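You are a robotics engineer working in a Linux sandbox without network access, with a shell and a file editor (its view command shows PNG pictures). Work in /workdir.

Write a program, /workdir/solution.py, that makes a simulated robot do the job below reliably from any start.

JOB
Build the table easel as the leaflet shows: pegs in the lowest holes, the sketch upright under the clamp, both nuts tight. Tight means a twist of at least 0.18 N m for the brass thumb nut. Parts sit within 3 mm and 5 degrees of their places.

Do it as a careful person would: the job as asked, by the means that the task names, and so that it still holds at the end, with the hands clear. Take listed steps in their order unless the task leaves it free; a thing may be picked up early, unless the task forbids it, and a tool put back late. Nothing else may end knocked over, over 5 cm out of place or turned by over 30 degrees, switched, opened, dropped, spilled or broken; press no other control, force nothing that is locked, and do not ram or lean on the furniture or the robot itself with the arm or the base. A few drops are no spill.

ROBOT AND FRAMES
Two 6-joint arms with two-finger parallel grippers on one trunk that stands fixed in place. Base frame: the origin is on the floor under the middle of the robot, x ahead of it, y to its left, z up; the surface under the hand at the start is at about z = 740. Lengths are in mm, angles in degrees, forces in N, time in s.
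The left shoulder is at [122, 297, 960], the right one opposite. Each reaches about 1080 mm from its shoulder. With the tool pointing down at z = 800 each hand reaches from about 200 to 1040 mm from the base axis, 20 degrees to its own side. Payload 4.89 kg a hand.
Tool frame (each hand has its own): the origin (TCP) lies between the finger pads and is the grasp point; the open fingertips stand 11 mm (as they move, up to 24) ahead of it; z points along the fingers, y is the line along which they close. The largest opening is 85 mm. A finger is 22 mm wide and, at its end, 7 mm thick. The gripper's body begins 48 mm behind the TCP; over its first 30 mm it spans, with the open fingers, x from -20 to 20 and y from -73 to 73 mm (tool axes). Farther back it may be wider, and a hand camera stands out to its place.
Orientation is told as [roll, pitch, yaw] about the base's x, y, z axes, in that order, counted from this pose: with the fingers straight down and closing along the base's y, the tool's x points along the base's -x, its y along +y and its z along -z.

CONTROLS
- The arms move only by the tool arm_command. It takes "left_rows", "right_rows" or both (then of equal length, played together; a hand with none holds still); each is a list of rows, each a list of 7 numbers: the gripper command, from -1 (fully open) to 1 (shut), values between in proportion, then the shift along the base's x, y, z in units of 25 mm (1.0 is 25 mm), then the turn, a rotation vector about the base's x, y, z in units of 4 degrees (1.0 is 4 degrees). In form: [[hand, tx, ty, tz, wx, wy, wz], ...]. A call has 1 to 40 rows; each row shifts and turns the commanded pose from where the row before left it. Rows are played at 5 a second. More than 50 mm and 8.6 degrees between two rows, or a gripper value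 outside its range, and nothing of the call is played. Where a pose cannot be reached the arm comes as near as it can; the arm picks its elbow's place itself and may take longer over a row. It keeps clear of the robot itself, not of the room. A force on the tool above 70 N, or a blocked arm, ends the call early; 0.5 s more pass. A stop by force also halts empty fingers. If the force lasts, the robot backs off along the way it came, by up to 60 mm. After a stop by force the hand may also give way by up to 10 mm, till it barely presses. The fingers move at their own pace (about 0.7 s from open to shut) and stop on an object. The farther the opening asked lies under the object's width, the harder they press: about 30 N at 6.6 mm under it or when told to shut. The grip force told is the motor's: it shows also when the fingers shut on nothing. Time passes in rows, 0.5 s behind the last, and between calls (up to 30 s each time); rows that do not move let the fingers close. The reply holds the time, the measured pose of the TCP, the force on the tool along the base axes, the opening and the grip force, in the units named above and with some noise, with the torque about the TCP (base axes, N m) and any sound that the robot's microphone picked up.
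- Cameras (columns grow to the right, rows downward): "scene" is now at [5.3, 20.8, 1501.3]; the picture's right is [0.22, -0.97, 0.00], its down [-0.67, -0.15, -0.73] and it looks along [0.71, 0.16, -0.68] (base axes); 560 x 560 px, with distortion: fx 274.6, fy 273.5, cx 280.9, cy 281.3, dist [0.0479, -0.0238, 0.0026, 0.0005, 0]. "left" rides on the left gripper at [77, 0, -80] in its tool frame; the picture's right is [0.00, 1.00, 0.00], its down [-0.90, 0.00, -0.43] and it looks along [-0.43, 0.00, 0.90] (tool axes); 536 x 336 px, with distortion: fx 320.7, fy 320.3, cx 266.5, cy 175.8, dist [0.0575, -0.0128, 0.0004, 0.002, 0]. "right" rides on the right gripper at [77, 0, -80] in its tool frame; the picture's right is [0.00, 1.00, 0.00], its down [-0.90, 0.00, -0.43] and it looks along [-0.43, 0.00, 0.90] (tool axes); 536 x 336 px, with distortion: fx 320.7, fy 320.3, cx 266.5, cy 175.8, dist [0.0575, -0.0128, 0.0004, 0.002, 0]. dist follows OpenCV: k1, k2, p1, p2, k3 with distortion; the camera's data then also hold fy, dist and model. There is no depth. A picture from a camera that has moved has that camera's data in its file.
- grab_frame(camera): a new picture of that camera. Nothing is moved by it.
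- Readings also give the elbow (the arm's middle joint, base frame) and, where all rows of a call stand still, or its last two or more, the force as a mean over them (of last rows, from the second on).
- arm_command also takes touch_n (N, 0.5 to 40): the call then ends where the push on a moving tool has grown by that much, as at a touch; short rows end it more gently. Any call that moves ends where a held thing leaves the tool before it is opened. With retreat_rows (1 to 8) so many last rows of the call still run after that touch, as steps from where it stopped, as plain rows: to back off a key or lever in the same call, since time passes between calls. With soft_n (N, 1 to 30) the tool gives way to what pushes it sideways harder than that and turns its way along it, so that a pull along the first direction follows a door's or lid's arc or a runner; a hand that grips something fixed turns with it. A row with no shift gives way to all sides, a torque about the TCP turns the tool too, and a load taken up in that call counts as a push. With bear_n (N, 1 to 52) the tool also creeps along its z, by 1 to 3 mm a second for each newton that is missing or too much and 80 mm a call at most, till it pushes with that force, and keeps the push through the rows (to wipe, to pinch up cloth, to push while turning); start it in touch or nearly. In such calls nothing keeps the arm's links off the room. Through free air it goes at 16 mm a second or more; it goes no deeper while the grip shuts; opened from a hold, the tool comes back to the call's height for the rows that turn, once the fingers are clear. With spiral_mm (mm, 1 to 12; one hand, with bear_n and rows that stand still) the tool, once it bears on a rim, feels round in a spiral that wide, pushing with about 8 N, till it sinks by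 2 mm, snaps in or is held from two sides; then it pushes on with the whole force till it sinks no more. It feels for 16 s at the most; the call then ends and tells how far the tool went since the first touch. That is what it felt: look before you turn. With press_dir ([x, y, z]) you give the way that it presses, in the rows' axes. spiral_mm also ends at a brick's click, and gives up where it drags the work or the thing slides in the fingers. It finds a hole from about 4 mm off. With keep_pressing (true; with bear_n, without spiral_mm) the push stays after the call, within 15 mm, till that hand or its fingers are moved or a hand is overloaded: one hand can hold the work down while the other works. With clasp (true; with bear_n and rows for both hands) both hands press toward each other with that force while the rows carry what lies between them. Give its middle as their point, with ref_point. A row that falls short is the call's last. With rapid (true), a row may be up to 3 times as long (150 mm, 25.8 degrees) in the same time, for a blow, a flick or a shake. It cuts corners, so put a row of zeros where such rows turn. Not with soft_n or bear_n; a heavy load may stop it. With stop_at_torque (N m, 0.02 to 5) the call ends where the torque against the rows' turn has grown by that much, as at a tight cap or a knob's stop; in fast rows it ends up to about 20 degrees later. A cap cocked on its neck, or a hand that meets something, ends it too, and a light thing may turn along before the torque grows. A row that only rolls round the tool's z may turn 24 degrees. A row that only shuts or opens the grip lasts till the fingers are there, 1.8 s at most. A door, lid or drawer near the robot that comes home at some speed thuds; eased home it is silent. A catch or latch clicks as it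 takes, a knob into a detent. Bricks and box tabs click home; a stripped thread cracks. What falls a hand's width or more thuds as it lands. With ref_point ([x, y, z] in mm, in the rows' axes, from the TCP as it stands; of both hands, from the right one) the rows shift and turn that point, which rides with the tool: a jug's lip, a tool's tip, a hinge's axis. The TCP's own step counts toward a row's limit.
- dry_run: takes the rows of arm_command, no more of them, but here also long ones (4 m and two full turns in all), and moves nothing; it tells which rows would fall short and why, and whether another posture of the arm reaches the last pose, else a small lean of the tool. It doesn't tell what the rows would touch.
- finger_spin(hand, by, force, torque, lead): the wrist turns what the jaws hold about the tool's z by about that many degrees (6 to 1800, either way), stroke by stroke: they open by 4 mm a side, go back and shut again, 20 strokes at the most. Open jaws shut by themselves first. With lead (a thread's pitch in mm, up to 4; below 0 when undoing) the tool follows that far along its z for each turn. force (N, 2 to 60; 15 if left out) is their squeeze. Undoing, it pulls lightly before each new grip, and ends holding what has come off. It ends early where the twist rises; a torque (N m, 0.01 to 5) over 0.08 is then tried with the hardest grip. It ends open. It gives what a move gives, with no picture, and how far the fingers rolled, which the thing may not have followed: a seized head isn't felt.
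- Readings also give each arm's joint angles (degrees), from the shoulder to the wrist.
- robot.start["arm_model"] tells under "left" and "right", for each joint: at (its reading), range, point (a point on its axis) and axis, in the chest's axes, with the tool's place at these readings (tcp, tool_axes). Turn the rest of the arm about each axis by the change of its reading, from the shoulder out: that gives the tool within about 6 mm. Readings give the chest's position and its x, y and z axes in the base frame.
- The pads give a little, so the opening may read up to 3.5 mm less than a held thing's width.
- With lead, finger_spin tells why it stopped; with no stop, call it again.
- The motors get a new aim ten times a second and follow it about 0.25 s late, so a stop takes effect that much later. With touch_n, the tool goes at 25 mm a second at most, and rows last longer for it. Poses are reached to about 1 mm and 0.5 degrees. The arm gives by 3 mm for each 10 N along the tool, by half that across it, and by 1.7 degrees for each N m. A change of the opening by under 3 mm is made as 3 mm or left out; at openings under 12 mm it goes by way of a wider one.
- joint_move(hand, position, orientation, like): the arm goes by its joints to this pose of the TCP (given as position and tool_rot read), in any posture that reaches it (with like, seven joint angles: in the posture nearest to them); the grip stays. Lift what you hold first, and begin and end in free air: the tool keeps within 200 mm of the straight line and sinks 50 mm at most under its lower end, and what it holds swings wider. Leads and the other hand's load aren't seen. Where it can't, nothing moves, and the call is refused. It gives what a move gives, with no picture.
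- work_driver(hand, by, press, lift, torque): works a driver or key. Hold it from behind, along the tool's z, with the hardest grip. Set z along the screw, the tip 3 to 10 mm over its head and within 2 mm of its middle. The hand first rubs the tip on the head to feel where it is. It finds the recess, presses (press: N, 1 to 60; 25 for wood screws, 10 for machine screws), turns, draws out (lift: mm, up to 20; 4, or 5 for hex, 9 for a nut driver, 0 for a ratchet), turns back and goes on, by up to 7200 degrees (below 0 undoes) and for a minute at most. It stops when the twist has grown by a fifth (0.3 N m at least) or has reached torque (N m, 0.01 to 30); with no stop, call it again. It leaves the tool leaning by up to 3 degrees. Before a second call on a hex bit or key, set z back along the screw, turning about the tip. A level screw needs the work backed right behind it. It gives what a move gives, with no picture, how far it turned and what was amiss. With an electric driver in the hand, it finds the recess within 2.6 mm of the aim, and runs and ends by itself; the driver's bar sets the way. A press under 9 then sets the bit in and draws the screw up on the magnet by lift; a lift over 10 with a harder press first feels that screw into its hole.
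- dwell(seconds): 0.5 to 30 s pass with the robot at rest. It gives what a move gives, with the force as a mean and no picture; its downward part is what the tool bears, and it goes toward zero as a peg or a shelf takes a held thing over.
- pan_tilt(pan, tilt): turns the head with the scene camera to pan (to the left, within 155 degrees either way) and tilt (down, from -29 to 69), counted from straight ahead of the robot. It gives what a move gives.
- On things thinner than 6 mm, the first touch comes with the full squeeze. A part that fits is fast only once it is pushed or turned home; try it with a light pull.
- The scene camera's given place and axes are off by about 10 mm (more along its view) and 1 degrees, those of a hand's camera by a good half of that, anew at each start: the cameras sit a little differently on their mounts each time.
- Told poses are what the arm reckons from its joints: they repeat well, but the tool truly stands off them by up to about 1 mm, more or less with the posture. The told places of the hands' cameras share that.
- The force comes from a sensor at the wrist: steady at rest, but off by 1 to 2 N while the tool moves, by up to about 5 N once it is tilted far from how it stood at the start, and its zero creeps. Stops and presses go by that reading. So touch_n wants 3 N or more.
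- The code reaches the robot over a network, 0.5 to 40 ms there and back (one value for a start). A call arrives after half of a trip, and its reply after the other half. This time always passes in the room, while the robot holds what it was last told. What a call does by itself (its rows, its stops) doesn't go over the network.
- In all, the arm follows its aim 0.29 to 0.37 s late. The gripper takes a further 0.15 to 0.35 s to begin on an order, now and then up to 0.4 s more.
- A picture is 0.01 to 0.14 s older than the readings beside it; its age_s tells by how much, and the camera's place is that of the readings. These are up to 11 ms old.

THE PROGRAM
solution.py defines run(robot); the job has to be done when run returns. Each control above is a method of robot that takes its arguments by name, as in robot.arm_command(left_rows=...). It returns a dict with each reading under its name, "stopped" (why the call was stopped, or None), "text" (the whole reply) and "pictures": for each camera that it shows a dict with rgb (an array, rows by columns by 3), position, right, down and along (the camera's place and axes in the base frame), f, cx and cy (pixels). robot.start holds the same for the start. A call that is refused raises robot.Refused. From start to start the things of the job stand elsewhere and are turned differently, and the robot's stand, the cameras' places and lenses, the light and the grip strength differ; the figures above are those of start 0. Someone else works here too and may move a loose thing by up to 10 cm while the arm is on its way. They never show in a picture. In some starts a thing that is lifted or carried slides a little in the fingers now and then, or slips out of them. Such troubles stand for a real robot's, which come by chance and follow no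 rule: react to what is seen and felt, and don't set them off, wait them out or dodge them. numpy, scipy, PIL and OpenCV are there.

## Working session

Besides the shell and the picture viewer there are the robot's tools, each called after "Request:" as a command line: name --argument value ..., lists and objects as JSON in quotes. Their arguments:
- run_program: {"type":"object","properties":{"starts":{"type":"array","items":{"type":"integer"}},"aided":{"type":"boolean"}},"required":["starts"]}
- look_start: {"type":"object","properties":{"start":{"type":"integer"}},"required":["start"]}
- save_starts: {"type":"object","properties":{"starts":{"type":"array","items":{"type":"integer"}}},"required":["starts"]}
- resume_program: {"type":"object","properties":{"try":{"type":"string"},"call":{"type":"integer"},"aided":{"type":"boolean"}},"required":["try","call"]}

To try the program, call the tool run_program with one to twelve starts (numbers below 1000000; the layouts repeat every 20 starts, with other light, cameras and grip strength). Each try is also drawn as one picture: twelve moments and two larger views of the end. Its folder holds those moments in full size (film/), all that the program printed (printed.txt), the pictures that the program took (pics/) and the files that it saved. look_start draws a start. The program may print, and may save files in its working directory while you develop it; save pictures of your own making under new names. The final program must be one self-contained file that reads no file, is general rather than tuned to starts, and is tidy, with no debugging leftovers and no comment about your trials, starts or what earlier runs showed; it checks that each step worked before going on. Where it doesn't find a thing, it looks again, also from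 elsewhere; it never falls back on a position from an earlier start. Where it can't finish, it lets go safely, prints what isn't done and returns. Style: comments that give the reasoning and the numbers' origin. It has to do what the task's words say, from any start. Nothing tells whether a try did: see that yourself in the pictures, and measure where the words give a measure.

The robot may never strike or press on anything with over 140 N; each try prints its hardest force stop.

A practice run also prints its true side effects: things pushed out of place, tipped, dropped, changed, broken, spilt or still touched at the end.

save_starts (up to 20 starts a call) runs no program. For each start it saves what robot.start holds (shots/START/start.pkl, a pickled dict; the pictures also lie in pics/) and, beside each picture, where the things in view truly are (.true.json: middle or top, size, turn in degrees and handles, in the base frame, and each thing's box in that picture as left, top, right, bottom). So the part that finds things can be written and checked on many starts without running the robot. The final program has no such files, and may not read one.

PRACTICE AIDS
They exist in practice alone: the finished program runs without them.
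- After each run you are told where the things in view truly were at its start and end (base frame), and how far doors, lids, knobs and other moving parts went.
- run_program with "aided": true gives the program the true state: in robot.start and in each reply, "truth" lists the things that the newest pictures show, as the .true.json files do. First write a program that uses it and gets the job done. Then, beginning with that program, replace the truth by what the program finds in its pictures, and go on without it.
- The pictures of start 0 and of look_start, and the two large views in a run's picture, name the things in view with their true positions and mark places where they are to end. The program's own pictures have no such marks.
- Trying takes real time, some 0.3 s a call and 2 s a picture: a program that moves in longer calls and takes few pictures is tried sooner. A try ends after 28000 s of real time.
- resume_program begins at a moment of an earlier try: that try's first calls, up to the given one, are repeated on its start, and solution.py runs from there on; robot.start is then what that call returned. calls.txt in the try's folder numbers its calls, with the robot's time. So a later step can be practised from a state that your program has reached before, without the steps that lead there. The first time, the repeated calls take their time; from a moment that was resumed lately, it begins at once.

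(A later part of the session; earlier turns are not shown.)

```bash
cd /workdir/dev; cat > t_229b.py <<'E'
from vw import *
from mont import mont
import time
DEV['shots']=False
place=STEPS[8][1]; ims=[]
for k in range(5):
    vs=[load('078_start229',4*k+i) for i in (1,2,3,4)]; W,a,_=vs[-1]; views=[v[2] for v in vs]; t=a.load
    for (w,b,v) in vs: v.load=placed(t.shape,v.tool@t.held)
    mate=min(W.built(['upright']),key=lambda u:gap(u.place,place)[0]); got=mate.pose; nominal=W.base.pose@mate.place
    scr=W.solids([mate,t]); out=[]; t0=time.time()
    for dx,dy in itertools.product((-2,0,2),(-2.5,0,2.5)):
        piv=nominal@shift(0,0,18); st=piv@rx(-np.degrees(dy/239))@ry(np.degrees(dx/239))@shift(0,0,-18)
        for reaches in ((10,5,2.5),(4,2.5)):
            move,e=fit(views,[Thing('upright',st)],st@shift(0,0,18),(1.2,1.2,0.7,0.6,0.6,0.3),scr,reaches)
            out.append((round(e,2),dx,dy,reaches[0],(move@st@inv(mate.place)@place)[:3,3].round(1),move@st))
    out.sort(key=lambda r:-r[0]); print(k,time.time()-t0)
    for o in out: print('   ',o[:5]) if k<2 or o is out[0] else 0
    if k==1:
        for P in (got,out[0][5]): ims+=[zoom(v,[Thing('upright',P)],apply(got,(0,0,255)),25,8,scr) for v in views[1:]]
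mont(ims,'/workdir/m0.png',3,1)
E
python3 t_229b.py
```

```text
0 0.3183741569519043
    (np.float64(0.73), 0, 2.5, 10, array([ 660.9,  199.3, 1004.3]))
    (np.float64(0.73), 2, 2.5, 10, array([ 661. ,  199.2, 1004.3]))
    (np.float64(0.71), 0, 2.5, 4, array([ 660.9,  199.3, 1004.3]))
    (np.float64(0.71), 2, 2.5, 4, array([ 661.2,  199.2, 1004.2]))
    (np.float64(0.57), 0, 0, 4, array([ 657.9,  199.4, 1004.6]))
    (np.float64(0.55), -2, 0, 10, array([ 657.9,  199.5, 1004.6]))
    (np.float64(0.53), -2, 0, 4, array([ 657.9,  199.4, 1004.6]))
    (np.float64(0.53), 0, 0, 10, array([ 657.9,  199.4, 1004.7]))
    (np.float64(0.43), 2, -2.5, 10, array([ 657.1,  198.3, 1005. ]))
    (np.float64(0.42), -2, -2.5, 10, array([ 657.2,  198.3, 1005. ]))
    (np.float64(0.42), 0, -2.5, 10, array([ 657.1,  198.3, 1005. ]))
    (np.float64(0.42), 0, -2.5, 4, array([ 657.1,  198.3, 1005. ]))
    (np.float64(0.39), 2, 0, 10, array([ 658. ,  197.4, 1005. ]))
    (np.float64(0.38), -2, 2.5, 10, array([ 660.2,  201.2, 1004.1]))
    (np.float64(0.38), -2, 2.5, 4, array([ 660.5,  201.1, 1004.3]))
    (np.float64(0.37), 2, 0, 4, array([ 658.4,  196.9, 1005. ]))
    (np.float64(0.33), -2, -2.5, 4, array([ 656.4,  199.9, 1005. ]))
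    (np.float64(0.27), 2, -2.5, 4, array([ 658.2,  195.6, 1005. ]))
1 0.31618714332580566
    (np.float64(0.76), -2, 2.5, 4, array([ 661. ,  199.4, 1004.5]))
    (np.float64(0.75), -2, 2.5, 10, array([ 661. ,  199.4, 1004.5]))
    (np.float64(0.75), 0, 2.5, 4, array([ 661. ,  199.4, 1004.5]))
    (np.float64(0.73), 0, 2.5, 10, array([ 660.9,  199.4, 1004.5]))
    (np.float64(0.73), 2, 2.5, 10, array([ 661. ,  199.4, 1004.5]))
    (np.float64(0.71), 0, 0, 10, array([ 661. ,  199.4, 1004.5]))
    (np.float64(0.55), -2, 0, 4, array([ 657.5,  200.2, 1005. ]))
    (np.float64(0.51), -2, 0, 10, array([ 657.5,  200. , 1004.9]))
    (np.float64(0.47), 2, 0, 10, array([ 659.6,  196. , 1004.9]))
    (np.float64(0.45), -2, -2.5, 10, array([ 657. ,  198.5, 1005.1]))
    (np.float64(0.45), 2, -2.5, 10, array([ 657.1,  198.6, 1005. ]))
    (np.float64(0.45), 2, 0, 4, array([ 659.7,  195.9, 1004.9]))
    (np.float64(0.41), 0, -2.5, 10, array([ 657. ,  198.5, 1005.1]))
    (np.float64(0.37), 0, -2.5, 4, array([ 657.4,  198. , 1005.2]))
    (np.float64(0.35), -2, -2.5, 4, array([ 656.9,  198.6, 1005.1]))
    (np.float64(0.33), 0, 0, 4, array([ 659. ,  199.3, 1004.8]))
    (np.float64(0.31), 2, 2.5, 4, array([ 662. ,  198.2, 1004.3]))
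    (np.float64(0.24), 2, -2.5, 4, array([ 656.6,  196.6, 1005.4]))
2 0.3190288543701172
    (np.float64(0.75), -2, 2.5, 10, array([ 660.9,  199.3, 1004.4]))
3 0.3156425952911377
    (np.float64(0.78), 2, 2.5, 4, array([ 661.2,  199.3, 1004.3]))
4 0.31736230850219727
    (np.float64(0.8), 2, 2.5, 4, array([ 661.1,  199.2, 1004.3]))
```

View /workdir/m0.png

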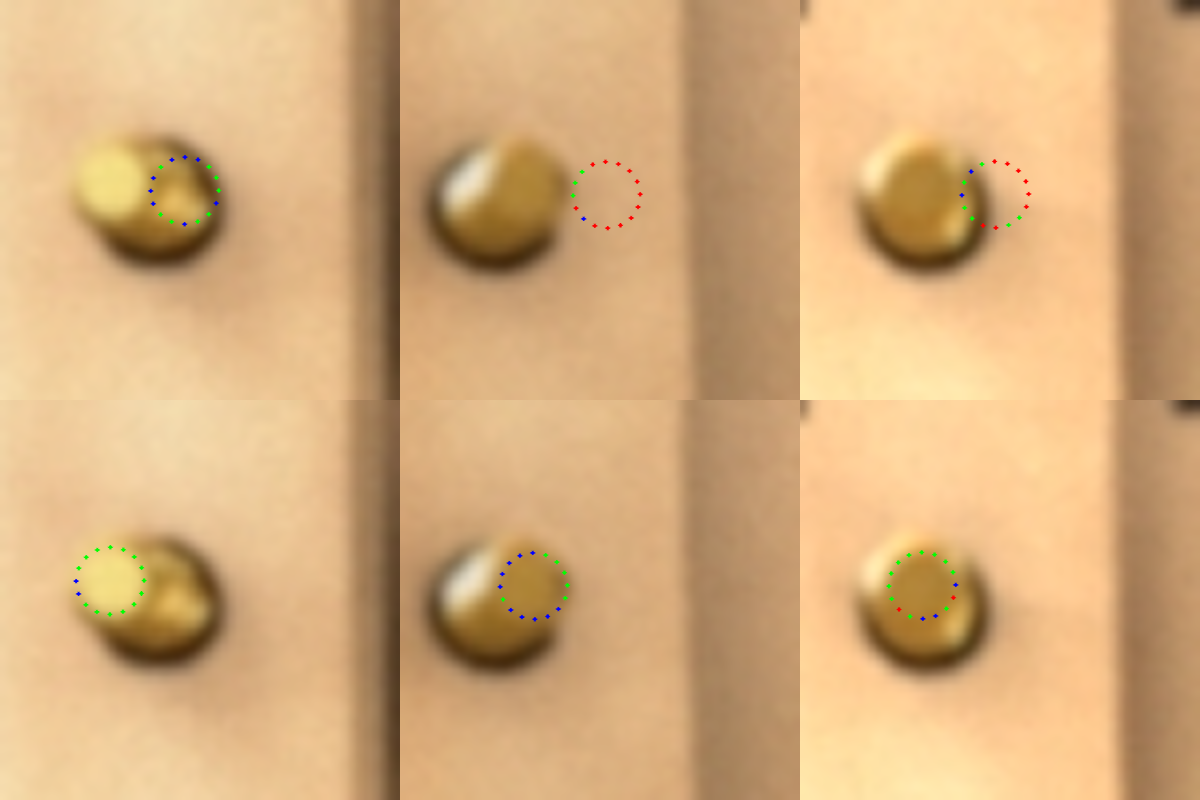

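```bash
cd /workdir/dev; mkdir -p bak_074; cp p[0-9]*_*.py bak_074/; cat ed.py; cat > t_studs.py <<'E'
# multi-start stud fits on all stored washer and nut line-ups
from vw import *
import sys,os
DEV['shots']=False; g['log']=lambda *a:0
res=[]
for d in sorted(glob.glob('/workdir/runs/0[4-7]*/')):
    if not os.path.exists(d+'log.txt') or 'take washer' not in open(d+'log.txt').read() and '078' not in d: continue
    groups=[]; last=None
    for f in sorted(glob.glob(d+'v*.pkl')):
        D=pickle.load(open(f,'rb')); k=next((t[0] for t in D['things'] if t[3] is not None),None)
        if k in('washer','nut') and D['tool'][2,3]>1000 and D['width']<30:
            if last!=k or len(groups[-1][1])==len(FITTINGS[k].looks): groups.append((k,[]))
            groups[-1][1].append(f)
        else: k=None
        last=k
    for k,fs in groups:
        if len(fs)<2: continue
        vs=[load(None,f) for f in fs]; W,a,_=vs[-1]; views=[v[2] for v in vs]; t=a.load
        for v in views: v.load=placed(t.shape,v.tool@t.held)
        mate=min(W.built(['upright']),key=lambda u:np.linalg.norm(apply(u.pose,(0,0,257))-t.pose[:3,3]))
        place=min((p for kk,p in STEPS if kk==k),key=lambda p:gap(p,mate.place)[0]); nominal=W.base.pose@mate.place
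        def one(st):
            things=[Thing('upright',st)]; scr=W.solids([mate,t,*W.built(['washer'])])
            if k=='nut': things.append(Thing('washer',moved(st@inv(mate.place)@place@shift(0,0,-2),0.3*W.base.pose[:3,1])))
            move,e=fit(views,things,st@shift(0,0,18),(1.2,1.2,0.7,0.6,0.6,0.3),scr,(10,5,2.5) if k=='washer' else (14,8,4,2.5))
            return round(float(e),2),apply(inv(nominal)@move@st,(0,0,257))-[0,0,257]
        cur=one(mate.pose); alls=[one(nominal@rx(p)@ry(q)) for p in (-1,-.5,0,.5,1) for q in (-.5,0,.5)]
        best=max(alls,key=lambda r:r[0]); top=max([cur,best],key=lambda r:r[0])
        rival=max([r for r in alls+[cur] if np.hypot(*(r[1]-top[1])[:2])>1],key=lambda r:r[0],default=(0,None))
        print(d[14:-1],k,len(fs),'cur',*cur,'best',*best,'rival',*rival,'MOVED' if np.hypot(*(cur[1]-top[1])[:2])>.6 else '',flush=True)
E
timeout 560 python3 t_studs.py > /tmp/studs.txt; grep -c washer /tmp/studs.txt; grep -c nut /tmp/studs.txt; grep MOVED /tmp/studs.txt; python3 - <<'E'
import re,numpy as np
for k in('washer','nut'):
    R=[(l,[float(x) for x in re.findall(r'(?:cur|best|rival) (\S+)',l)]) for l in open('/tmp/studs.txt') if ' %s '%k in l]
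    top=np.array([max(r[:2]) for _,r in R]); mar=np.array([max(r[:2])-r[2] for _,r in R])
    print(k,'top',np.percentile(top,[0,5,25,50,100]),'margin',np.percentile(mar,[0,5,25,50,100]))
    for (l,r),m in zip(R,mar):
        if m<.1: print(l,end='')
E
```

```text
def sub(f,old,new):
    s=open(f).read(); assert s.count(old)==1,(f,old,s.count(old)); open(f,'w').write(s.replace(old,new))
def between(f,a,b,new):
    s=open(f).read(); i=s.index(a); j=s.index(b,i) if b else len(s); open(f,'w').write(s[:i]+new+s[j:])
119
111
044_start138 washer 4 cur 0.47 [0.58 1.77 0.19] best 0.8 [ 1.92 -1.66 -0.12] rival 0.53 [ 2.    2.99 -0.06] MOVED
044_start144 nut 2 cur 0.78 [-0.14 -0.33 -0.51] best 0.8 [-0.48  0.33  0.27] rival 0.44 [-1.87  4.71 -0.12] MOVED
078_start229 washer 4 cur 0.55 [-1.21 -0.45 -0.26] best 0.78 [ 0.11  2.67 -0.  ] rival 0.55 [-1.21 -0.45 -0.26] MOVED
078_start229 washer 4 cur 0.45 [-1.01 -2.13 -0.19] best 0.76 [-0.45  2.14  0.03] rival 0.51 [-2.27 -1.1  -0.07] MOVED
078_start229 washer 4 cur 0.47 [-0.77 -2.17 -0.22] best 0.73 [-0.15  2.05 -0.02] rival 0.56 [ 0.61  6.16 -0.2 ] MOVED
078_start229 washer 4 cur 0.49 [-0.67 -2.11 -0.08] best 0.76 [0.05 2.16 0.02] rival 0.51 [-0.62 -2.11 -0.01] MOVED
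078_start229 washer 4 cur 0.37 [-0.64 -2.14 -0.13] best 0.75 [-0.1   2.07  0.12] rival 0.53 [-1.7  -1.07  0.08] MOVED
washer top [0.65  0.699 0.77  0.82  0.93 ] margin [0.03  0.118 0.195 0.25  0.56 ]
042_start121 washer 4 cur 0.76 [ 1.13 -0.01 -0.22] best 0.76 [ 0.91 -0.53 -0.09] rival 0.66 [1.53 4.05 0.15] 
044_start145 washer 4 cur 0.65 [ 0.86 -0.07 -0.79] best 0.58 [ 0.33  3.28 -0.04] rival 0.58 [ 0.33  3.28 -0.04] 
047_start163 washer 4 cur 0.67 [-0.05 -0.36 -0.35] best 0.69 [-0.06 -0.29 -0.29] rival 0.66 [ 0.17 -4.65 -0.29] 
073_start171 washer 4 cur 0.66 [ 0.53 -1.43 -0.3 ] best 0.7 [ 0.45 -1.38 -0.21] rival 0.6 [-3.   -0.4  -0.15] 
073_start178 washer 4 cur 0.75 [ 0.11 -0.41 -0.93] best 0.75 [ 0.14 -0.16 -0.14] rival 0.66 [-2.01  2.75 -0.24] 
073_start180 washer 4 cur 0.86 [-0.79  0.9   1.52] best 0.83 [-0.5   0.94  1.02] rival 0.76 [ 0.18  1.33 -0.13] 
nut top [0.7  0.74 0.8  0.83 0.93] margin [0.29  0.355 0.44  0.5   0.63 ]
```

```bash
cd /workdir/dev; python3 - <<'E'
from ed import *
f='p9_job.py'
sub(f,'''            move, edges = fit(views, [mate], pivot, sigma, self.solids([mate, thing]), (10, 5, 2.5))
            if thing.kind == "nut":
''','''            move, edges = fit(views, [mate], pivot, sigma, self.solids([mate, thing]), (10, 5, 2.5))
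            if thing.kind == "washer":
                move, edges = self.sight_tip(views, mate, sigma, self.solids([mate, thing]), (move, edges))
            if thing.kind == "nut":
''')
sub(f,'''    def line_up(self, arm, place, views):
''','''    def sight_tip(self, views, upright, sigma, screens, first):
        """The best of a first fit of an upright and of others from all its likely leans. Over
        the rail only its stud's tip shows, and one fit may catch on the hole's rim beside it."""
        true = self.base.pose @ upright.place
        foot, tip = shift(0, 0, SOCKET_DEPTH / 2), (0, 0, STUD_TIP)
        found = [first]
        for forward, aside in itertools.product((-1, -0.5, 0, 0.5, 1), (-0.5, 0, 0.5)):     # 2 mm apart at the tip
            start = true @ foot @ rx(forward) @ ry(aside) @ inv(foot)
            move, edges = fit(views, [Thing("upright", start)], start @ foot, sigma, screens, (10, 5, 2.5))
            found.append((move @ start @ inv(upright.pose), edges))

        def likelihood(move, edges):
            return edges - 0.012 * np.linalg.norm(apply(move @ upright.pose, tip) - apply(true, tip))

        return max(found, key=lambda row: likelihood(*row))

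    def line_up(self, arm, place, views):
''')
sub(f,'''        true = self.base.pose @ upright.place
''','''        unleaned = self.base.pose @ upright.place
''')
sub(f,'start = true @ foot','start = unleaned @ foot'); sub(f,'apply(true, tip)','apply(unleaned, tip)')
s=open(f).read().replace('unleaned','straight'); open(f,'w').write(s)
sub(f,'''"""The height at which a nut that is held 4.5 mm aside lands on its stud's tip."""''','''"""The height at which a washer or nut that is held 4.5 mm aside lands on its stud's tip."""''')
sub(f,'''        if thing.kind == "nut":     # it sinks by 2.3 mm only, which shows in two touches side by side
            limits[:] = self.touch_stud(arm, goal, fitting) - 1.2
            height = limits[0] + 4
''','''        # A nut sinks by 2.3 mm only, and a washer may hang on the thread not much deeper. That
        # shows in two touches side by side. On the stud's chamfer they are at most 1 mm down.
        if thing.kind in ("washer", "nut"):
            tip = self.touch_stud(arm, goal, fitting)
            limits[:], height = tip - (1.2 if thing.kind == "nut" else 1.5), tip + 2.8
''')
sub(f,'''# doubt: how far short of its stop it counts as home. A washer any higher is on the stud's
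# chamfer. The canvas has no rim to land on: if it touches early, it has slid down in the fingers.
''','''# doubt: how far short of its stop it counts as home. The canvas has no rim to land on: if it
# touches early, it has slid down in the fingers.
''')
sub(f,'retreat=32, doubt=0.6)','retreat=32)')
E
cat > t_227.py <<'E'
from vw import *
from mont import mont
import time
DEV['shots']=False
n=len(glob.glob('/workdir/runs/079_start227/v*.pkl')); ims=[]
for last in (25,42,n):
    vs=[load('079_start227',i) for i in range(last-4,last+1)]; W=vs[-1][0]; views=[v[2] for v in vs]
    sus=W.things[-1]; W.things=W.things[:-1]; place=shift(*sus.middle()[:2],W.table); t0=time.time()
    m,pose=locate(views,'nut',[place],W.solids()); th=Thing('nut',pose)
    print(last,m,th.middle(),np.degrees(np.arccos(pose[2,2])),time.time()-t0)
    if last<50: ims+=[zoom(v,[th],th.middle(),35,4,W.solids()) for v in views]
mont(ims,'/workdir/m0.png',5,1)
E
python3 t_227.py
```

```text
25 0.5182291666666666 [ 638.6  -238.23  751.34] 89.99999994988332 3.519312620162964
42 0.5371428571428571 [ 640.32 -237.06  750.14] 90.00000026931055 3.641087532043457
59 0.5187319884726225 [ 637.91 -239.87  751.4 ] 89.99999976617677 3.5979082584381104
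```

View /workdir/m0.png

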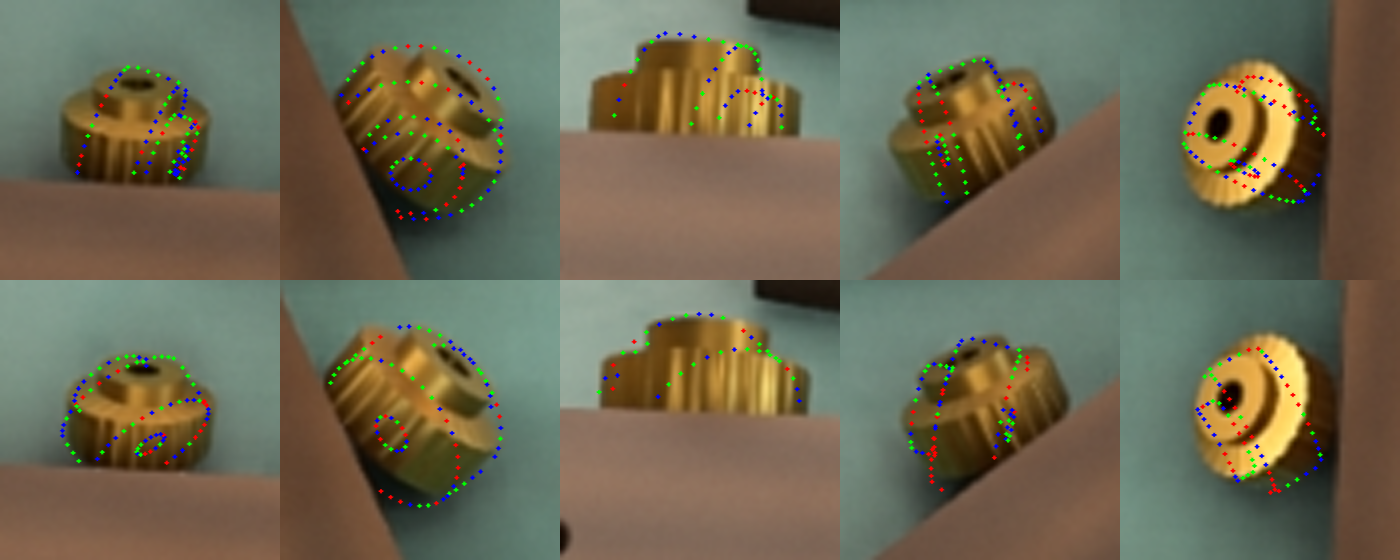

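```bash
cd /workdir/dev; python3 - <<'E'
from ed import *
f='p7_sight.py'
sub(f,'''    found += [trial(level, tilt @ rest, True) for _, _, level, rest in found[:4] for tilt in tilts]
''','''    found += [trial(level, tilt @ rest, True) for _, _, level, rest in found[:4] for tilt in tilts]
    if max(row[0] for row in found) < 0.72:     # it may stand steeply against a wall
        _, _, level, rest = found[0]
        steep = [rz(yaw) @ ry(a) for yaw in range(0, 360, 30) for a in (30, 60, 120, 150)] if kind in ROUND else \\
            [rz(yaw) @ tilt @ rest for yaw in (0, 180) for tilt in (*map(rx, range(45, 360, 90)), ry(30), ry(-30))]
        found += [trial(level, way, True) for way in steep]
''')
E
python3 t_227.py; cat t_mc4.py
```

```text
25 0.7863967611336032 [ 638.75 -237.7   752.78] 140.92447141236545 7.047056198120117
42 0.7745081967213115 [ 638.74 -237.7   752.78] 140.8955169471311 6.731223821640015
59 0.7642622950819673 [ 638.77 -237.64  752.7 ] 140.93551642283802 7.020492792129517
# t_mc4.py KINDS N : boards that come to rest on or against the base's plate or the block
import sys
A=sys.argv[1:]; exec(open('t_mc.py').read().replace("__name__=='__main__'","0"))
from scipy.optimize import minimize
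def setup2(kind,seed):
    W,th,k,_,_=setup(kind,seed,False); rng=np.random.default_rng(seed+1000)
    others=[t for t in W.things if t is not th]; blk=W.loose('block')[0]
    tops=[(W.base.pose,120,80,19.8),(blk.pose,100,50,20)]
    pts=np.vstack([apply(p,np.array([c for c in itertools.product(*[np.linspace(-h,h,2+int(h/1.5)) for h in half])])) for p,half in th.shape.solids]); com=pts.mean(0)
    ob=Obstacles([s for t in others for s in t.solids()],[],0)
    rests=LOOKS[kind][2][:4 if kind!='rail' else 2]
    while 1:
        k=int(rng.integers(len(rests))); T,hx,hy,_=tops[int(rng.random()<.2)]
        xy=apply(T,(rng.uniform(-hx-40,hx+40),rng.uniform(-hy-30,hy+30),0))[:2]
        R=rz(heading(T[:3,0])+(rng.normal(0,15)+180*rng.integers(2) if rng.random()<.6 else rng.uniform(0,360)))@rests[k]
        def pose(x):
            P=shift(*xy,0)@turn([*x,0])@R@shift(*-com); q=apply(P,pts); g=np.zeros(len(q))
            for B,a,b,h in tops:
                l=apply(inv(B),q); g=np.maximum(g,np.clip(np.minimum(a-abs(l[:,0]),b-abs(l[:,1]))*50,0,h))
            return moved(P,(0,0,(W.table+g-q[:,2]).max()))
        x=minimize(lambda x:apply(pose(x),com)[2],[0,0],method='Nelder-Mead',options=dict(initial_simplex=[[0,0],[4,0],[0,4]],xatol=.2,fatol=.02)).x
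        P=pose(x); q=apply(moved(P,(0,0,2)),pts)
        if ob.gaps(np.c_[q,np.zeros(len(q))]).min()<=0 or np.hypot(*x)>40 or inset(W.top,q[:,:2][::50]).min()<5: continue
        if apply(P,com)[2]<W.table+figure(kind,rests[k])[0][2,3]+apply(rests[k],com)[2]+2: continue
        th.pose=P; return W,th,k,np.hypot(*x)
if __name__=='__main__':
  for kind in A[0].split(','):
    bad=0; N=int(A[1]); t0=time.time()
    for seed in range(N):
        W,th,k,tilt=setup2(kind,seed); at=th.middle(); rel=apply(inv(W.base.pose),at); nh=len(W.holds(th,th.pose)); ax=(inv(W.base.pose)@th.pose)[:3,2 if kind=='upright' else 0]
        try: W.build(*STEPS[STATE[kind]-3])
        except Trouble as e: bad+=1; print(' ',kind,seed,'rest',k,'tilt %.0f'%tilt,'rel',rel.round(),'yaw',round(heading(ax))%180,'holds',nh,W.note[:50],str(e)[:14],flush=True)
    print(kind,'failed',bad,'of',N,'%.0fs'%(time.time()-t0),flush=True)
```

View /workdir/m0.png

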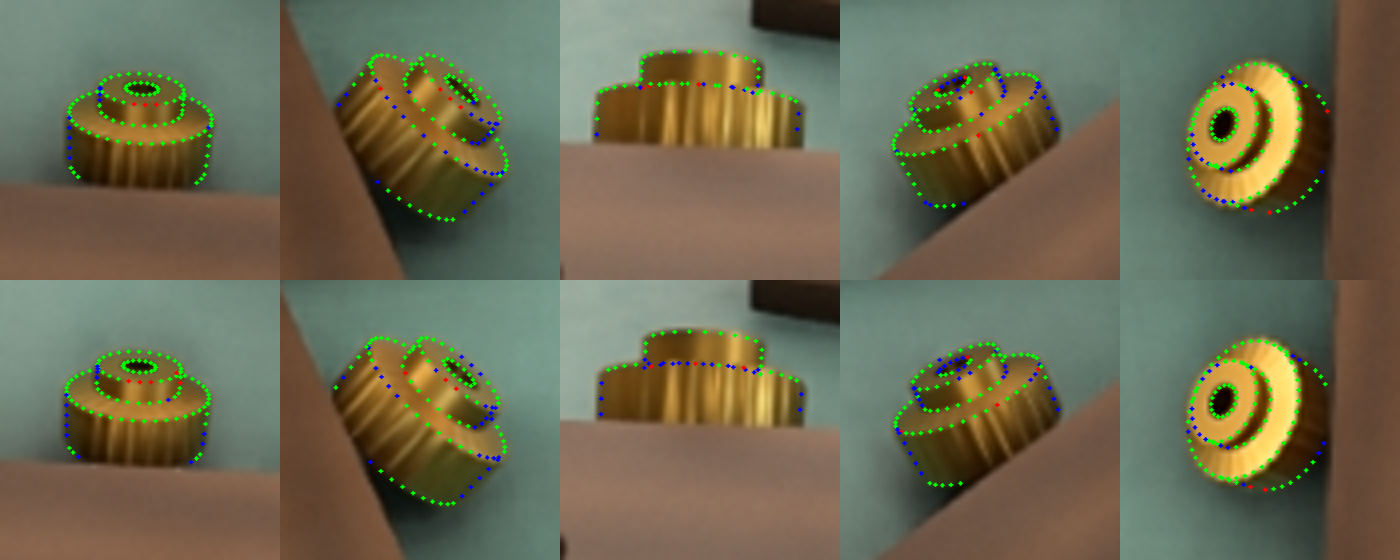

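```bash
cd /workdir/dev; cat t_mc.py; cat > t_mc5.py <<'E'
# t_mc5.py KINDS N : small parts that lean against the side of the block or the base
import sys
A=sys.argv[1:]; exec(open('t_mc.py').read().replace("__name__=='__main__'","0"))
def setup3(kind,seed):
    W,th,k,_,_=setup(kind,seed,False); rng=np.random.default_rng(seed+2000)
    others=[t for t in W.things if t is not th]; blk=W.loose('block')[0]
    ob=Obstacles([s for t in others for s in t.solids()],[],0)
    pts=np.vstack([s[:3] for s in np.array(th.shape.samples).reshape(-1,13)])
    if kind=='peg': pts=np.vstack([pts]+[pts[np.abs(pts[:,2]-47.7)<.1]-[0,0,d] for d in range(3,31,3)])
    while 1:
        T,hx,hy=(blk.pose,100,50) if rng.random()<.6 else (W.base.pose,120,80)
        q=rng.integers(4); hx,hy=(hx,hy) if q%2==0 else (hy,hx); wall=T@rz(90*q)@shift(hx,rng.uniform(-hy+8,hy-8))
        a=rng.uniform(25,75)
        R=(ry(a)@[shift(),FLIP][rng.integers(2)]) if kind!='peg' else ry(-a)@[shift(),FLIP][rng.integers(2)]
        p=apply(R,pts); p0=p[:,2].min(); P=wall@shift(-p[p[:,2]-p0<20,0].min(),0,-p0)@R
        q=apply(P,pts)+wall[:3,0]*1.5
        if ob.gaps(np.c_[q,np.zeros(len(q))]).min()<=0 or inset(W.top,q[:,:2][::20]).min()<5: continue
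        th.pose=P; return W,th
if A[0]=='227':
    W=Sim(FakeRobot(0)) if 'Sim' in globals() else None
else:
  for kind in A[0].split(','):
    bad=0; N=int(A[1]); t0=time.time()
    for seed in range(N):
        W,th=setup3(kind,seed); rel=apply(inv(W.base.pose),th.middle()); nh=len(W.holds(th,th.pose)); tilt=np.degrees(np.arccos(th.pose[2,2]))
        try: W.build(*STEPS[STATE[kind]-3]); print('  ok',kind,seed,'tilt %.0f'%tilt,rel.round(),nh,W.note[:70],flush=True)
        except Trouble as e: bad+=1; print(' ',kind,seed,'tilt %.0f'%tilt,'rel',rel.round(),'holds',nh,W.note[:50],str(e)[:14],flush=True)
    print(kind,'failed',bad,'of',N,'%.0fs'%(time.time()-t0),flush=True)
E
(timeout 280 python3 t_mc5.py nut 16 > /tmp/n.txt 2>&1 &) ; timeout 280 python3 t_mc5.py peg,washer 12; sleep 5; cat /tmp/n.txt
```

```text
# t_mc.py KIND N [touch] : can a fallen part be brought home? (kinematics only)
import sys
ARGS=sys.argv[1:]; sys.argv=sys.argv[:1]
exec(open('t_plan.py').read())
import glob
STATE=dict(upright=4,peg=6,ledge=7,clamp=9,rail=10,washer=12,nut=14,cup=15)
runs=sorted(glob.glob('/workdir/runs/044_start*')+glob.glob('/workdir/runs/042_start*'))
def setup(kind,seed,touch):
    global W
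    rng=np.random.default_rng(seed)
    while 1:
        f=f'{rng.choice(runs)}/state_{STATE[kind]:02d}.pkl'
        if os.path.exists(f): break
    r=FakeRobot(0); r.rows=0; r.w=0; W=Sim(r); W.note=''; DEV['W']=W; restore(W,pickle.load(open(f,'rb')))
    for a in W.arms: a.pose=a.aim=a.rest
    th=W.loose(kind)[0]; rests=LOOKS[kind][2]; k=int(rng.integers(len(rests))); k=len(rests)-1 if kind in('peg','cup') else k%{'rail':2}.get(kind,4)
    under=figure(kind,rests[k])[0]; others=[t for t in W.things if t is not th]
    ob=Obstacles([s for t in others for s in t.solids()],[],0); hull=th.hull()
    def gapat(P):
        pts=apply(P,hull); return ob.gaps(np.c_[pts,np.zeros(len(pts))]).min()-(1.5 if kind in('nut','cup') else .5)
    while 1:
        c=W.base.pose[:2,3]*.5+th.middle()[:2]*.5; xy=c+rng.normal(0,130,2); yaw=rng.uniform(0,360)
        P=shift(*xy,W.table)@rz(yaw)@under
        if inset(W.top,Thing(kind,P).outline()[:,:2]).min()<5 or gapat(P)<=0: continue
        if touch:
            d=rz(yaw)[:3,1]*rng.choice([-1,1]) if kind in ROUND and abs(rests[k][2,2])<.5 else rz(rng.uniform(0,360))[:3,0]
            for i in range(150):
                if gapat(moved(P,d))<=0: break
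                P=moved(P,d)
            else: continue
        break
    W.doubted={kind}; th.pose=P; near=min(others,key=lambda t:Obstacles(t.solids(),[],0).gaps(np.c_[apply(P,hull),np.zeros(len(hull))]).min())
    return W,th,k,near.kind,gapat(P)
if __name__=='__main__':
  for kind in ARGS[0].split(','):
    bad=0; N=int(ARGS[1]); t0=time.time()
    for seed in range(N):
        W,th,k,near,gp=setup(kind,seed,'touch' in ARGS); at=th.middle(); rel=apply(inv(W.base.pose),at); nh=len(W.holds(th,th.pose))
        try: W.build(*STEPS[STATE[kind]-3])
        except Trouble as e: bad+=1; print(' ',kind,seed,'rest',k,at[:2].round(),'rel',rel[:2].round(),near,'%.0f'%gp,'holds',nh,W.note[:60],str(e)[:22],flush=True)
    print(kind,'failed',bad,'of',N,'%.0fs'%(time.time()-t0),flush=True)
  ok peg 0 tilt 130 [ 350. -119.   19.] 25  peg:R-13>(657,-253) peg:R-9
  ok peg 1 tilt 73 [368. -78.  13.] 21  peg:R-10
  ok peg 2 tilt 148 [126.  23.  22.] 4  peg:R-16>(661,-264) peg:R-15
  ok peg 3 tilt 105 [317. -19.  12.] 19  peg:R-25>(721,-327) peg:R-14
  peg 4 tilt 58 rel [-93.  97.  17.] holds 4  no hand can br
  ok peg 5 tilt 70 [-144.  -44.   13.] 22  peg:R-14
  ok peg 6 tilt 137 [-129.   28.   20.] 6  peg:L-12>(744,211) peg:R-15
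  peg 7 tilt 150 rel [201.  36.  23.] holds 0  no hand can br
  ok peg 8 tilt 108 [272. 161.  14.] 7  peg:R-17>(658,-477) peg:R-8
  peg 9 tilt 134 rel [230. 123.  21.] holds 0  no hand can br
  ok peg 10 tilt 143 [213. -61.  23.] 9  peg:R-16>(662,-389) peg:R-15
  ok peg 11 tilt 37 [-125.  -26.   21.] 24  peg:R-7
peg failed 3 of 12 21s
  washer 0 tilt 130 rel [ 347. -114.    9.] holds 0  no hand can br
  ok washer 1 tilt 73 [348. -79.  10.] 3  was:R-9
  washer 2 tilt 147 rel [129.  23.   6.] holds 0  no hand can br
  washer 3 tilt 105 rel [318.  -0.  10.] holds 0  no hand can br
  washer 4 tilt 58 rel [-93.  86.   9.] holds 0  no hand can br
  ok washer 5 tilt 70 [-125.  -44.   10.] 5  was:L-9
  washer 6 tilt 137 rel [-128.   28.    8.] holds 0  no hand can br
  washer 7 tilt 58 rel [126. -41.   9.] holds 0  no hand can br
  washer 8 tilt 108 rel [272. 143.  10.] holds 0  no hand can br
  washer 9 tilt 134 rel [229. 121.   9.] holds 0  no hand can br
  washer 10 tilt 143 rel [213. -64.   7.] holds 0  no hand can br
  ok washer 11 tilt 37 [-129.  -26.    7.] 2  was:L-8
washer failed 9 of 12 8s
  ok nut 0 tilt 130 [ 351. -117.   12.] 12  nut:R-18>(630,-280) nut:R-17>(600,-300) nut:L-6
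  ok nut 1 tilt 73 [354. -76.  13.] 7  nut:R-17>(600,-330) nut:R-4
  nut 2 tilt 147 rel [133.  23.  12.] holds 0  no hand can br
  nut 3 tilt 105 rel [318.  -5.  13.] holds 4  no hand can br
  ok nut 4 tilt 58 [-93.  92.  14.] 1  nut:L-20 ~>(600,-360) ~ nut:R0
  ok nut 5 tilt 70 [-131.  -44.   14.] 7  nut:L-18>(630,-210) nut:R-2
  nut 6 tilt 137 rel [-133.   28.   12.] holds 0  no hand can br
  ok nut 7 tilt 150 [203.  41.   9.] 1  nut:R-12>(590,-450) nut:R-12>(600,-450) nut:R0
  nut 8 tilt 108 rel [272. 148.  15.] holds 1  no hand can br
  ok nut 9 tilt 134 [230. 127.  16.] 3  nut:R-19>(620,-360) nut:R-12>(600,-330) nut:R-2
  ok nut 10 tilt 143 [214. -68.  14.] 8  nut:R-13>(630,-400) nut:R-22>(600,-390) nut:R0
  ok nut 11 tilt 37 [-133.  -26.   12.] 4  nut:L-7
  nut 12 tilt 39 rel [273.  -9.  12.] holds 1  no hand can br
  ok nut 13 tilt 72 [221.  74.  14.] 2  nut:R-18>(742,-217) nut:R-15>(600,-540) nut:R0
  ok nut 14 tilt 129 [-132.   34.   13.] 6  nut:L-16>(620,240) nut:L-12>(600,240) nut:L-3
  ok nut 15 tilt 73 [193.  39.  11.] 2  nut:R-17>(600,-450) nut:R0
nut failed 5 of 16 24s
```

```bash
cd /workdir/dev; python3 - <<'E'
from ed import *
f='p7_sight.py'
between(f,'    if max(row[0] for row in found) < 0.72:','    return max(found, key=lambda row: row[0])[:2]','''    if max(row[0] for row in found) < 0.72:     # a true fit meets more; it may stand steeply against a wall
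        _, _, level, rest = found[0]
        if kind in ROUND:       # a washer is the same both ways up
            steep = [rz(yaw) @ ry(a) for yaw in range(0, 360, 30)
                     for a in ((30, 60) if kind == "washer" else (30, 60, 120, 150))]
        else:
            steep = [rz(yaw) @ tilt @ rest for yaw in (0, 180)
                     for tilt in (*map(rx, range(45, 360, 90)), ry(30), ry(-30))]
        found += [trial(level, way, True) for way in steep]
''')
f='p9_job.py'
sub(f,'''        quarter turn, or else laid where it can be given one. True if it was moved."""''','''        quarter turn, or else laid where it can be given one. One that leans on something is
        at least taken into the open, where it comes to rest. True if it was moved."""''')
sub(f,'''        turns = quarter_turns(thing.kind, thing.pose)
        return any(self.shift_to(thing, self.free_spots(thing, [self.base.footprint(40)], rests), wanted)
                   for rests, wanted in ((turns, useful), (turns, None), ([level(thing)], useful)) if rests)
''','''        turns = quarter_turns(thing.kind, thing.pose)
        leaning = [level(thing), thing.pose] if gap(level(thing), thing.pose)[1] > 10 else []
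        return any(self.shift_to(thing, self.free_spots(thing, [self.base.footprint(40)], rests), wanted)
                   for rests, wanted in ((turns, useful), (turns, None), ([level(thing)], useful), (leaning, None))
                   if rests)
''')
sub('x_dev.py',"a.mount,a.teal,a.opening,a.aim=m,te,o,aim\n","a.mount,a.teal,a.opening,a.aim=(m,te,o,aim) if gap(aim,a.pose)[0]<8 else (m,te,a.width,a.pose)\n")
E
(timeout 280 python3 t_mc5.py nut 16 > /tmp/n.txt 2>&1 &) ; timeout 280 python3 t_mc5.py peg 12 | grep -v "^  ok"; sleep 12; grep -v "^  ok nut [0145679] " /tmp/n.txt
cat > z_two2.py <<'E'
whole=run
def run(robot):
    if robot.start['time_s']>900: return whole(robot)
    job=Job(robot); DEV['W']=job
    job.base=Thing('base',shift(614.82,119.26,739.62)@rz(-70.47)); job.base.place=shift(); job.things=[job.base]; job.table=739.62
    for kind,place in STEPS[:8]:
        t=Thing(kind,job.base.pose@place); t.place=EASEL@inv(FEET)@place if kind=='upright' else place; t.pose=job.base.pose@t.place; job.things.append(t)
    a=job.arms[0]; a.mount=CAMERA@twist([0.84,-0.74,-8.26,-0.39,-0.16,0.75]); a.opening=0
    grip=[x for x in grips('washer') if x.cost==2][0]; place=STEPS[8][1]
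    way=max(likenesses('washer'),key=lambda w:-gap(shift(),turn(rotvec_of(inv(job.base.pose@place@w@grip.tool)@a.pose)))[1])
    t=Thing('washer',shift()); job.things.append(t); a.load=t; a.gripped=t.held=inv(grip.tool); a.hold=Hold(0,a,grip,43,place@way,shift())
    job.seat(a)
    log('truth',[(t['name'],t['centre'],t['tilt']) for t in robot.grab_frame(camera='left').get('truth',[]) if 'washer' in t['name']])
E
python3 build.py resume=079_start227:15 z_two2.py
```

```text
  peg 7 tilt 150 rel [201.  36.  23.] holds 0  no hand can br
  peg 9 tilt 134 rel [230. 123.  21.] holds 0  no hand can br
peg failed 2 of 12 29s
  nut 2 tilt 147 rel [133.  23.  12.] holds 0  no hand can br
  ok nut 3 tilt 105 [318.  -5.  13.] 4  nut:R-14>(729,-360) nut:R-10>(750,-320) nut:R-12>(630,-270) nut:L-8
  nut 6 tilt 137 rel [-133.   28.   12.] holds 0  no hand can br
  ok nut 8 tilt 108 [272. 148.  15.] 1  nut:R-10>(660,-489) nut:R-10>(660,-489) nut:R-19>(600,-360) nut:R0
  ok nut 10 tilt 143 [214. -68.  14.] 8  nut:R-13>(630,-400) nut:R-22>(600,-390) nut:R0
  ok nut 11 tilt 37 [-133.  -26.   12.] 4  nut:L-7
  ok nut 12 tilt 39 [273.  -9.  12.] 1  nut:R-19>(593,-330) nut:R-17>(599,-330) nut:R-4
  ok nut 13 tilt 72 [221.  74.  14.] 2  nut:R-18>(742,-217) nut:R-15>(600,-540) nut:R0
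  ok nut 14 tilt 129 [-132.   34.   13.] 6  nut:L-16>(620,240) nut:L-12>(600,240) nut:L-3
  ok nut 15 tilt 73 [193.  39.  11.] 2  nut:R-17>(600,-450) nut:R0
nut failed 2 of 16 31s
resume at call [['532', '1020.8', 's', 'arm_command'], ['533', '1020.8', 's', 'grab_frame']] 1020.8
2502 lines
```

Request:
resume_program --try "075_start229" --call 427 --aided true

```text
start 229: the program ran to its end; ended at 786 s after 30 calls; force stops 0; side effects: none; picture: runs/080_start229/film.png
truly, at the start (base frame, mm): easel base middle [631.0, 122.0, 770.0], turned -179.0 degrees; canvas ledge middle [907.0, 143.0, 749.0], turned 162.0 degrees; sketched canvas middle [904.0, -28.0, 811.0], turned -100.0 degrees; canvas clamp middle [737.0, 431.0, 749.0], turned -78.0 degrees; top rail middle [846.0, 450.0, 746.0], turned -82.0 degrees; steel water cup middle [543.0, -47.0, 765.0], turned 104.0 degrees; easel upright middle [532.0, 382.0, 748.0], turned 5.0 degrees; ledge peg middle [534.0, 13.0, 764.0], turned 11.0 degrees; brass washer middle [633.0, -59.0, 769.0], turned -89.0 degrees; easel upright middle [656.0, 430.0, 748.0], turned 2.0 degrees; ledge peg middle [790.0, -22.0, 764.0], turned 148.0 degrees; brass washer middle [634.0, -114.0, 769.0], turned -89.0 degrees; brass thumb nut middle [631.0, -189.0, 767.0], turned -89.0 degrees; brass thumb nut middle [687.0, -188.0, 767.0], turned -89.0 degrees; small parts block middle [658.0, -128.0, 754.0], turned -89.0 degrees; canvas holder middle [904.0, -28.0, 755.0], turned -100.0 degrees
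truly, at the end (base frame, mm): easel base middle [616.0, 120.0, 770.0], turned -70.0 degrees; canvas ledge middle [644.0, 130.0, 845.0], turned -70.0 degrees; sketched canvas middle [649.0, 131.0, 912.0], turned -70.0 degrees; canvas clamp middle [668.0, 138.0, 976.0], turned -70.0 degrees; top rail middle [681.0, 143.0, 998.0], turned -70.0 degrees; steel water cup middle [543.0, -47.0, 765.0], turned 104.0 degrees; easel upright middle [680.0, 79.0, 888.0], turned -70.0 degrees; brass washer middle [662.0, 199.0, 1005.0], turned -6.0 degrees; easel upright middle [640.0, 192.0, 888.0], turned -70.0 degrees; brass washer middle [634.0, -114.0, 769.0], turned -89.0 degrees; brass thumb nut middle [631.0, -189.0, 767.0], turned -89.0 degrees; brass thumb nut middle [687.0, -188.0, 767.0], turned -89.0 degrees; canvas holder middle [905.0, -28.0, 755.0], turned -100.0 degrees; small parts block middle [658.0, -128.0, 754.0], turned -89.0 degrees
```

Request:
resume_program --try "075_start227" --call 512 --aided true

```text
start 227: the program ran to its end; ended at 1452 s after 260 calls; force stops 0; side effects: none; picture: runs/081_start227/film.png
truly, at the start (base frame, mm): easel base middle [677.0, -16.0, 770.0], turned -66.0 degrees; canvas ledge middle [650.0, 279.0, 749.0], turned -86.0 degrees; sketched canvas middle [709.0, -315.0, 811.0], turned -109.0 degrees; canvas clamp middle [726.0, 270.0, 749.0], turned -90.0 degrees; top rail middle [802.0, 309.0, 746.0], turned -73.0 degrees; steel water cup middle [470.0, -336.0, 765.0], turned 32.0 degrees; easel upright middle [497.0, 214.0, 748.0], turned 9.0 degrees; ledge peg middle [833.0, -71.0, 764.0], turned 4.0 degrees; brass washer middle [553.0, -217.0, 769.0], turned -93.0 degrees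; easel upright middle [581.0, 326.0, 748.0], turned -4.0 degrees; ledge peg middle [866.0, -226.0, 764.0], turned -84.0 degrees; brass washer middle [550.0, -272.0, 769.0], turned -93.0 degrees; brass thumb nut middle [543.0, -347.0, 767.0], turned -93.0 degrees; brass thumb nut middle [599.0, -349.0, 767.0], turned -93.0 degrees; canvas holder middle [709.0, -315.0, 755.0], turned -109.0 degrees; small parts block middle [574.0, -288.0, 754.0], turned -93.0 degrees
truly, at the end (base frame, mm): easel base middle [605.0, -50.0, 770.0], turned -90.0 degrees; canvas ledge middle [635.0, -50.0, 845.0], turned -90.0 degrees; sketched canvas middle [639.0, -50.0, 912.0], turned -90.0 degrees; canvas clamp middle [659.0, -50.0, 976.0], turned -89.0 degrees; top rail middle [674.0, -50.0, 998.0], turned -89.0 degrees; steel water cup middle [470.0, -336.0, 765.0], turned 32.0 degrees; easel upright middle [652.0, -110.0, 888.0], turned -90.0 degrees; ledge peg middle [624.0, 10.0, 831.0], turned -90.0 degrees; easel upright middle [651.0, 10.0, 888.0], turned -90.0 degrees; ledge peg middle [624.0, -110.0, 831.0], turned 85.0 degrees; brass washer middle [676.0, -110.0, 1005.0], turned 26.0 degrees; brass thumb nut middle [640.0, -240.0, 754.0], turned 169.0 degrees; brass thumb nut middle [674.0, 10.0, 1014.0], turned 122.0 degrees
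While fitting the nut: no nut is in sight.
While fitting the nut: the nut met something on the way down.
While fitting the nut: the nut met something on the way down.
While fitting the nut: the nut met something on the way down.
While fitting the nut: the nut met something on the way down.
While fitting the nut: the nut met something on the way down.
Not done: fitting the nut; fitting the cup; checking the canvas.
```

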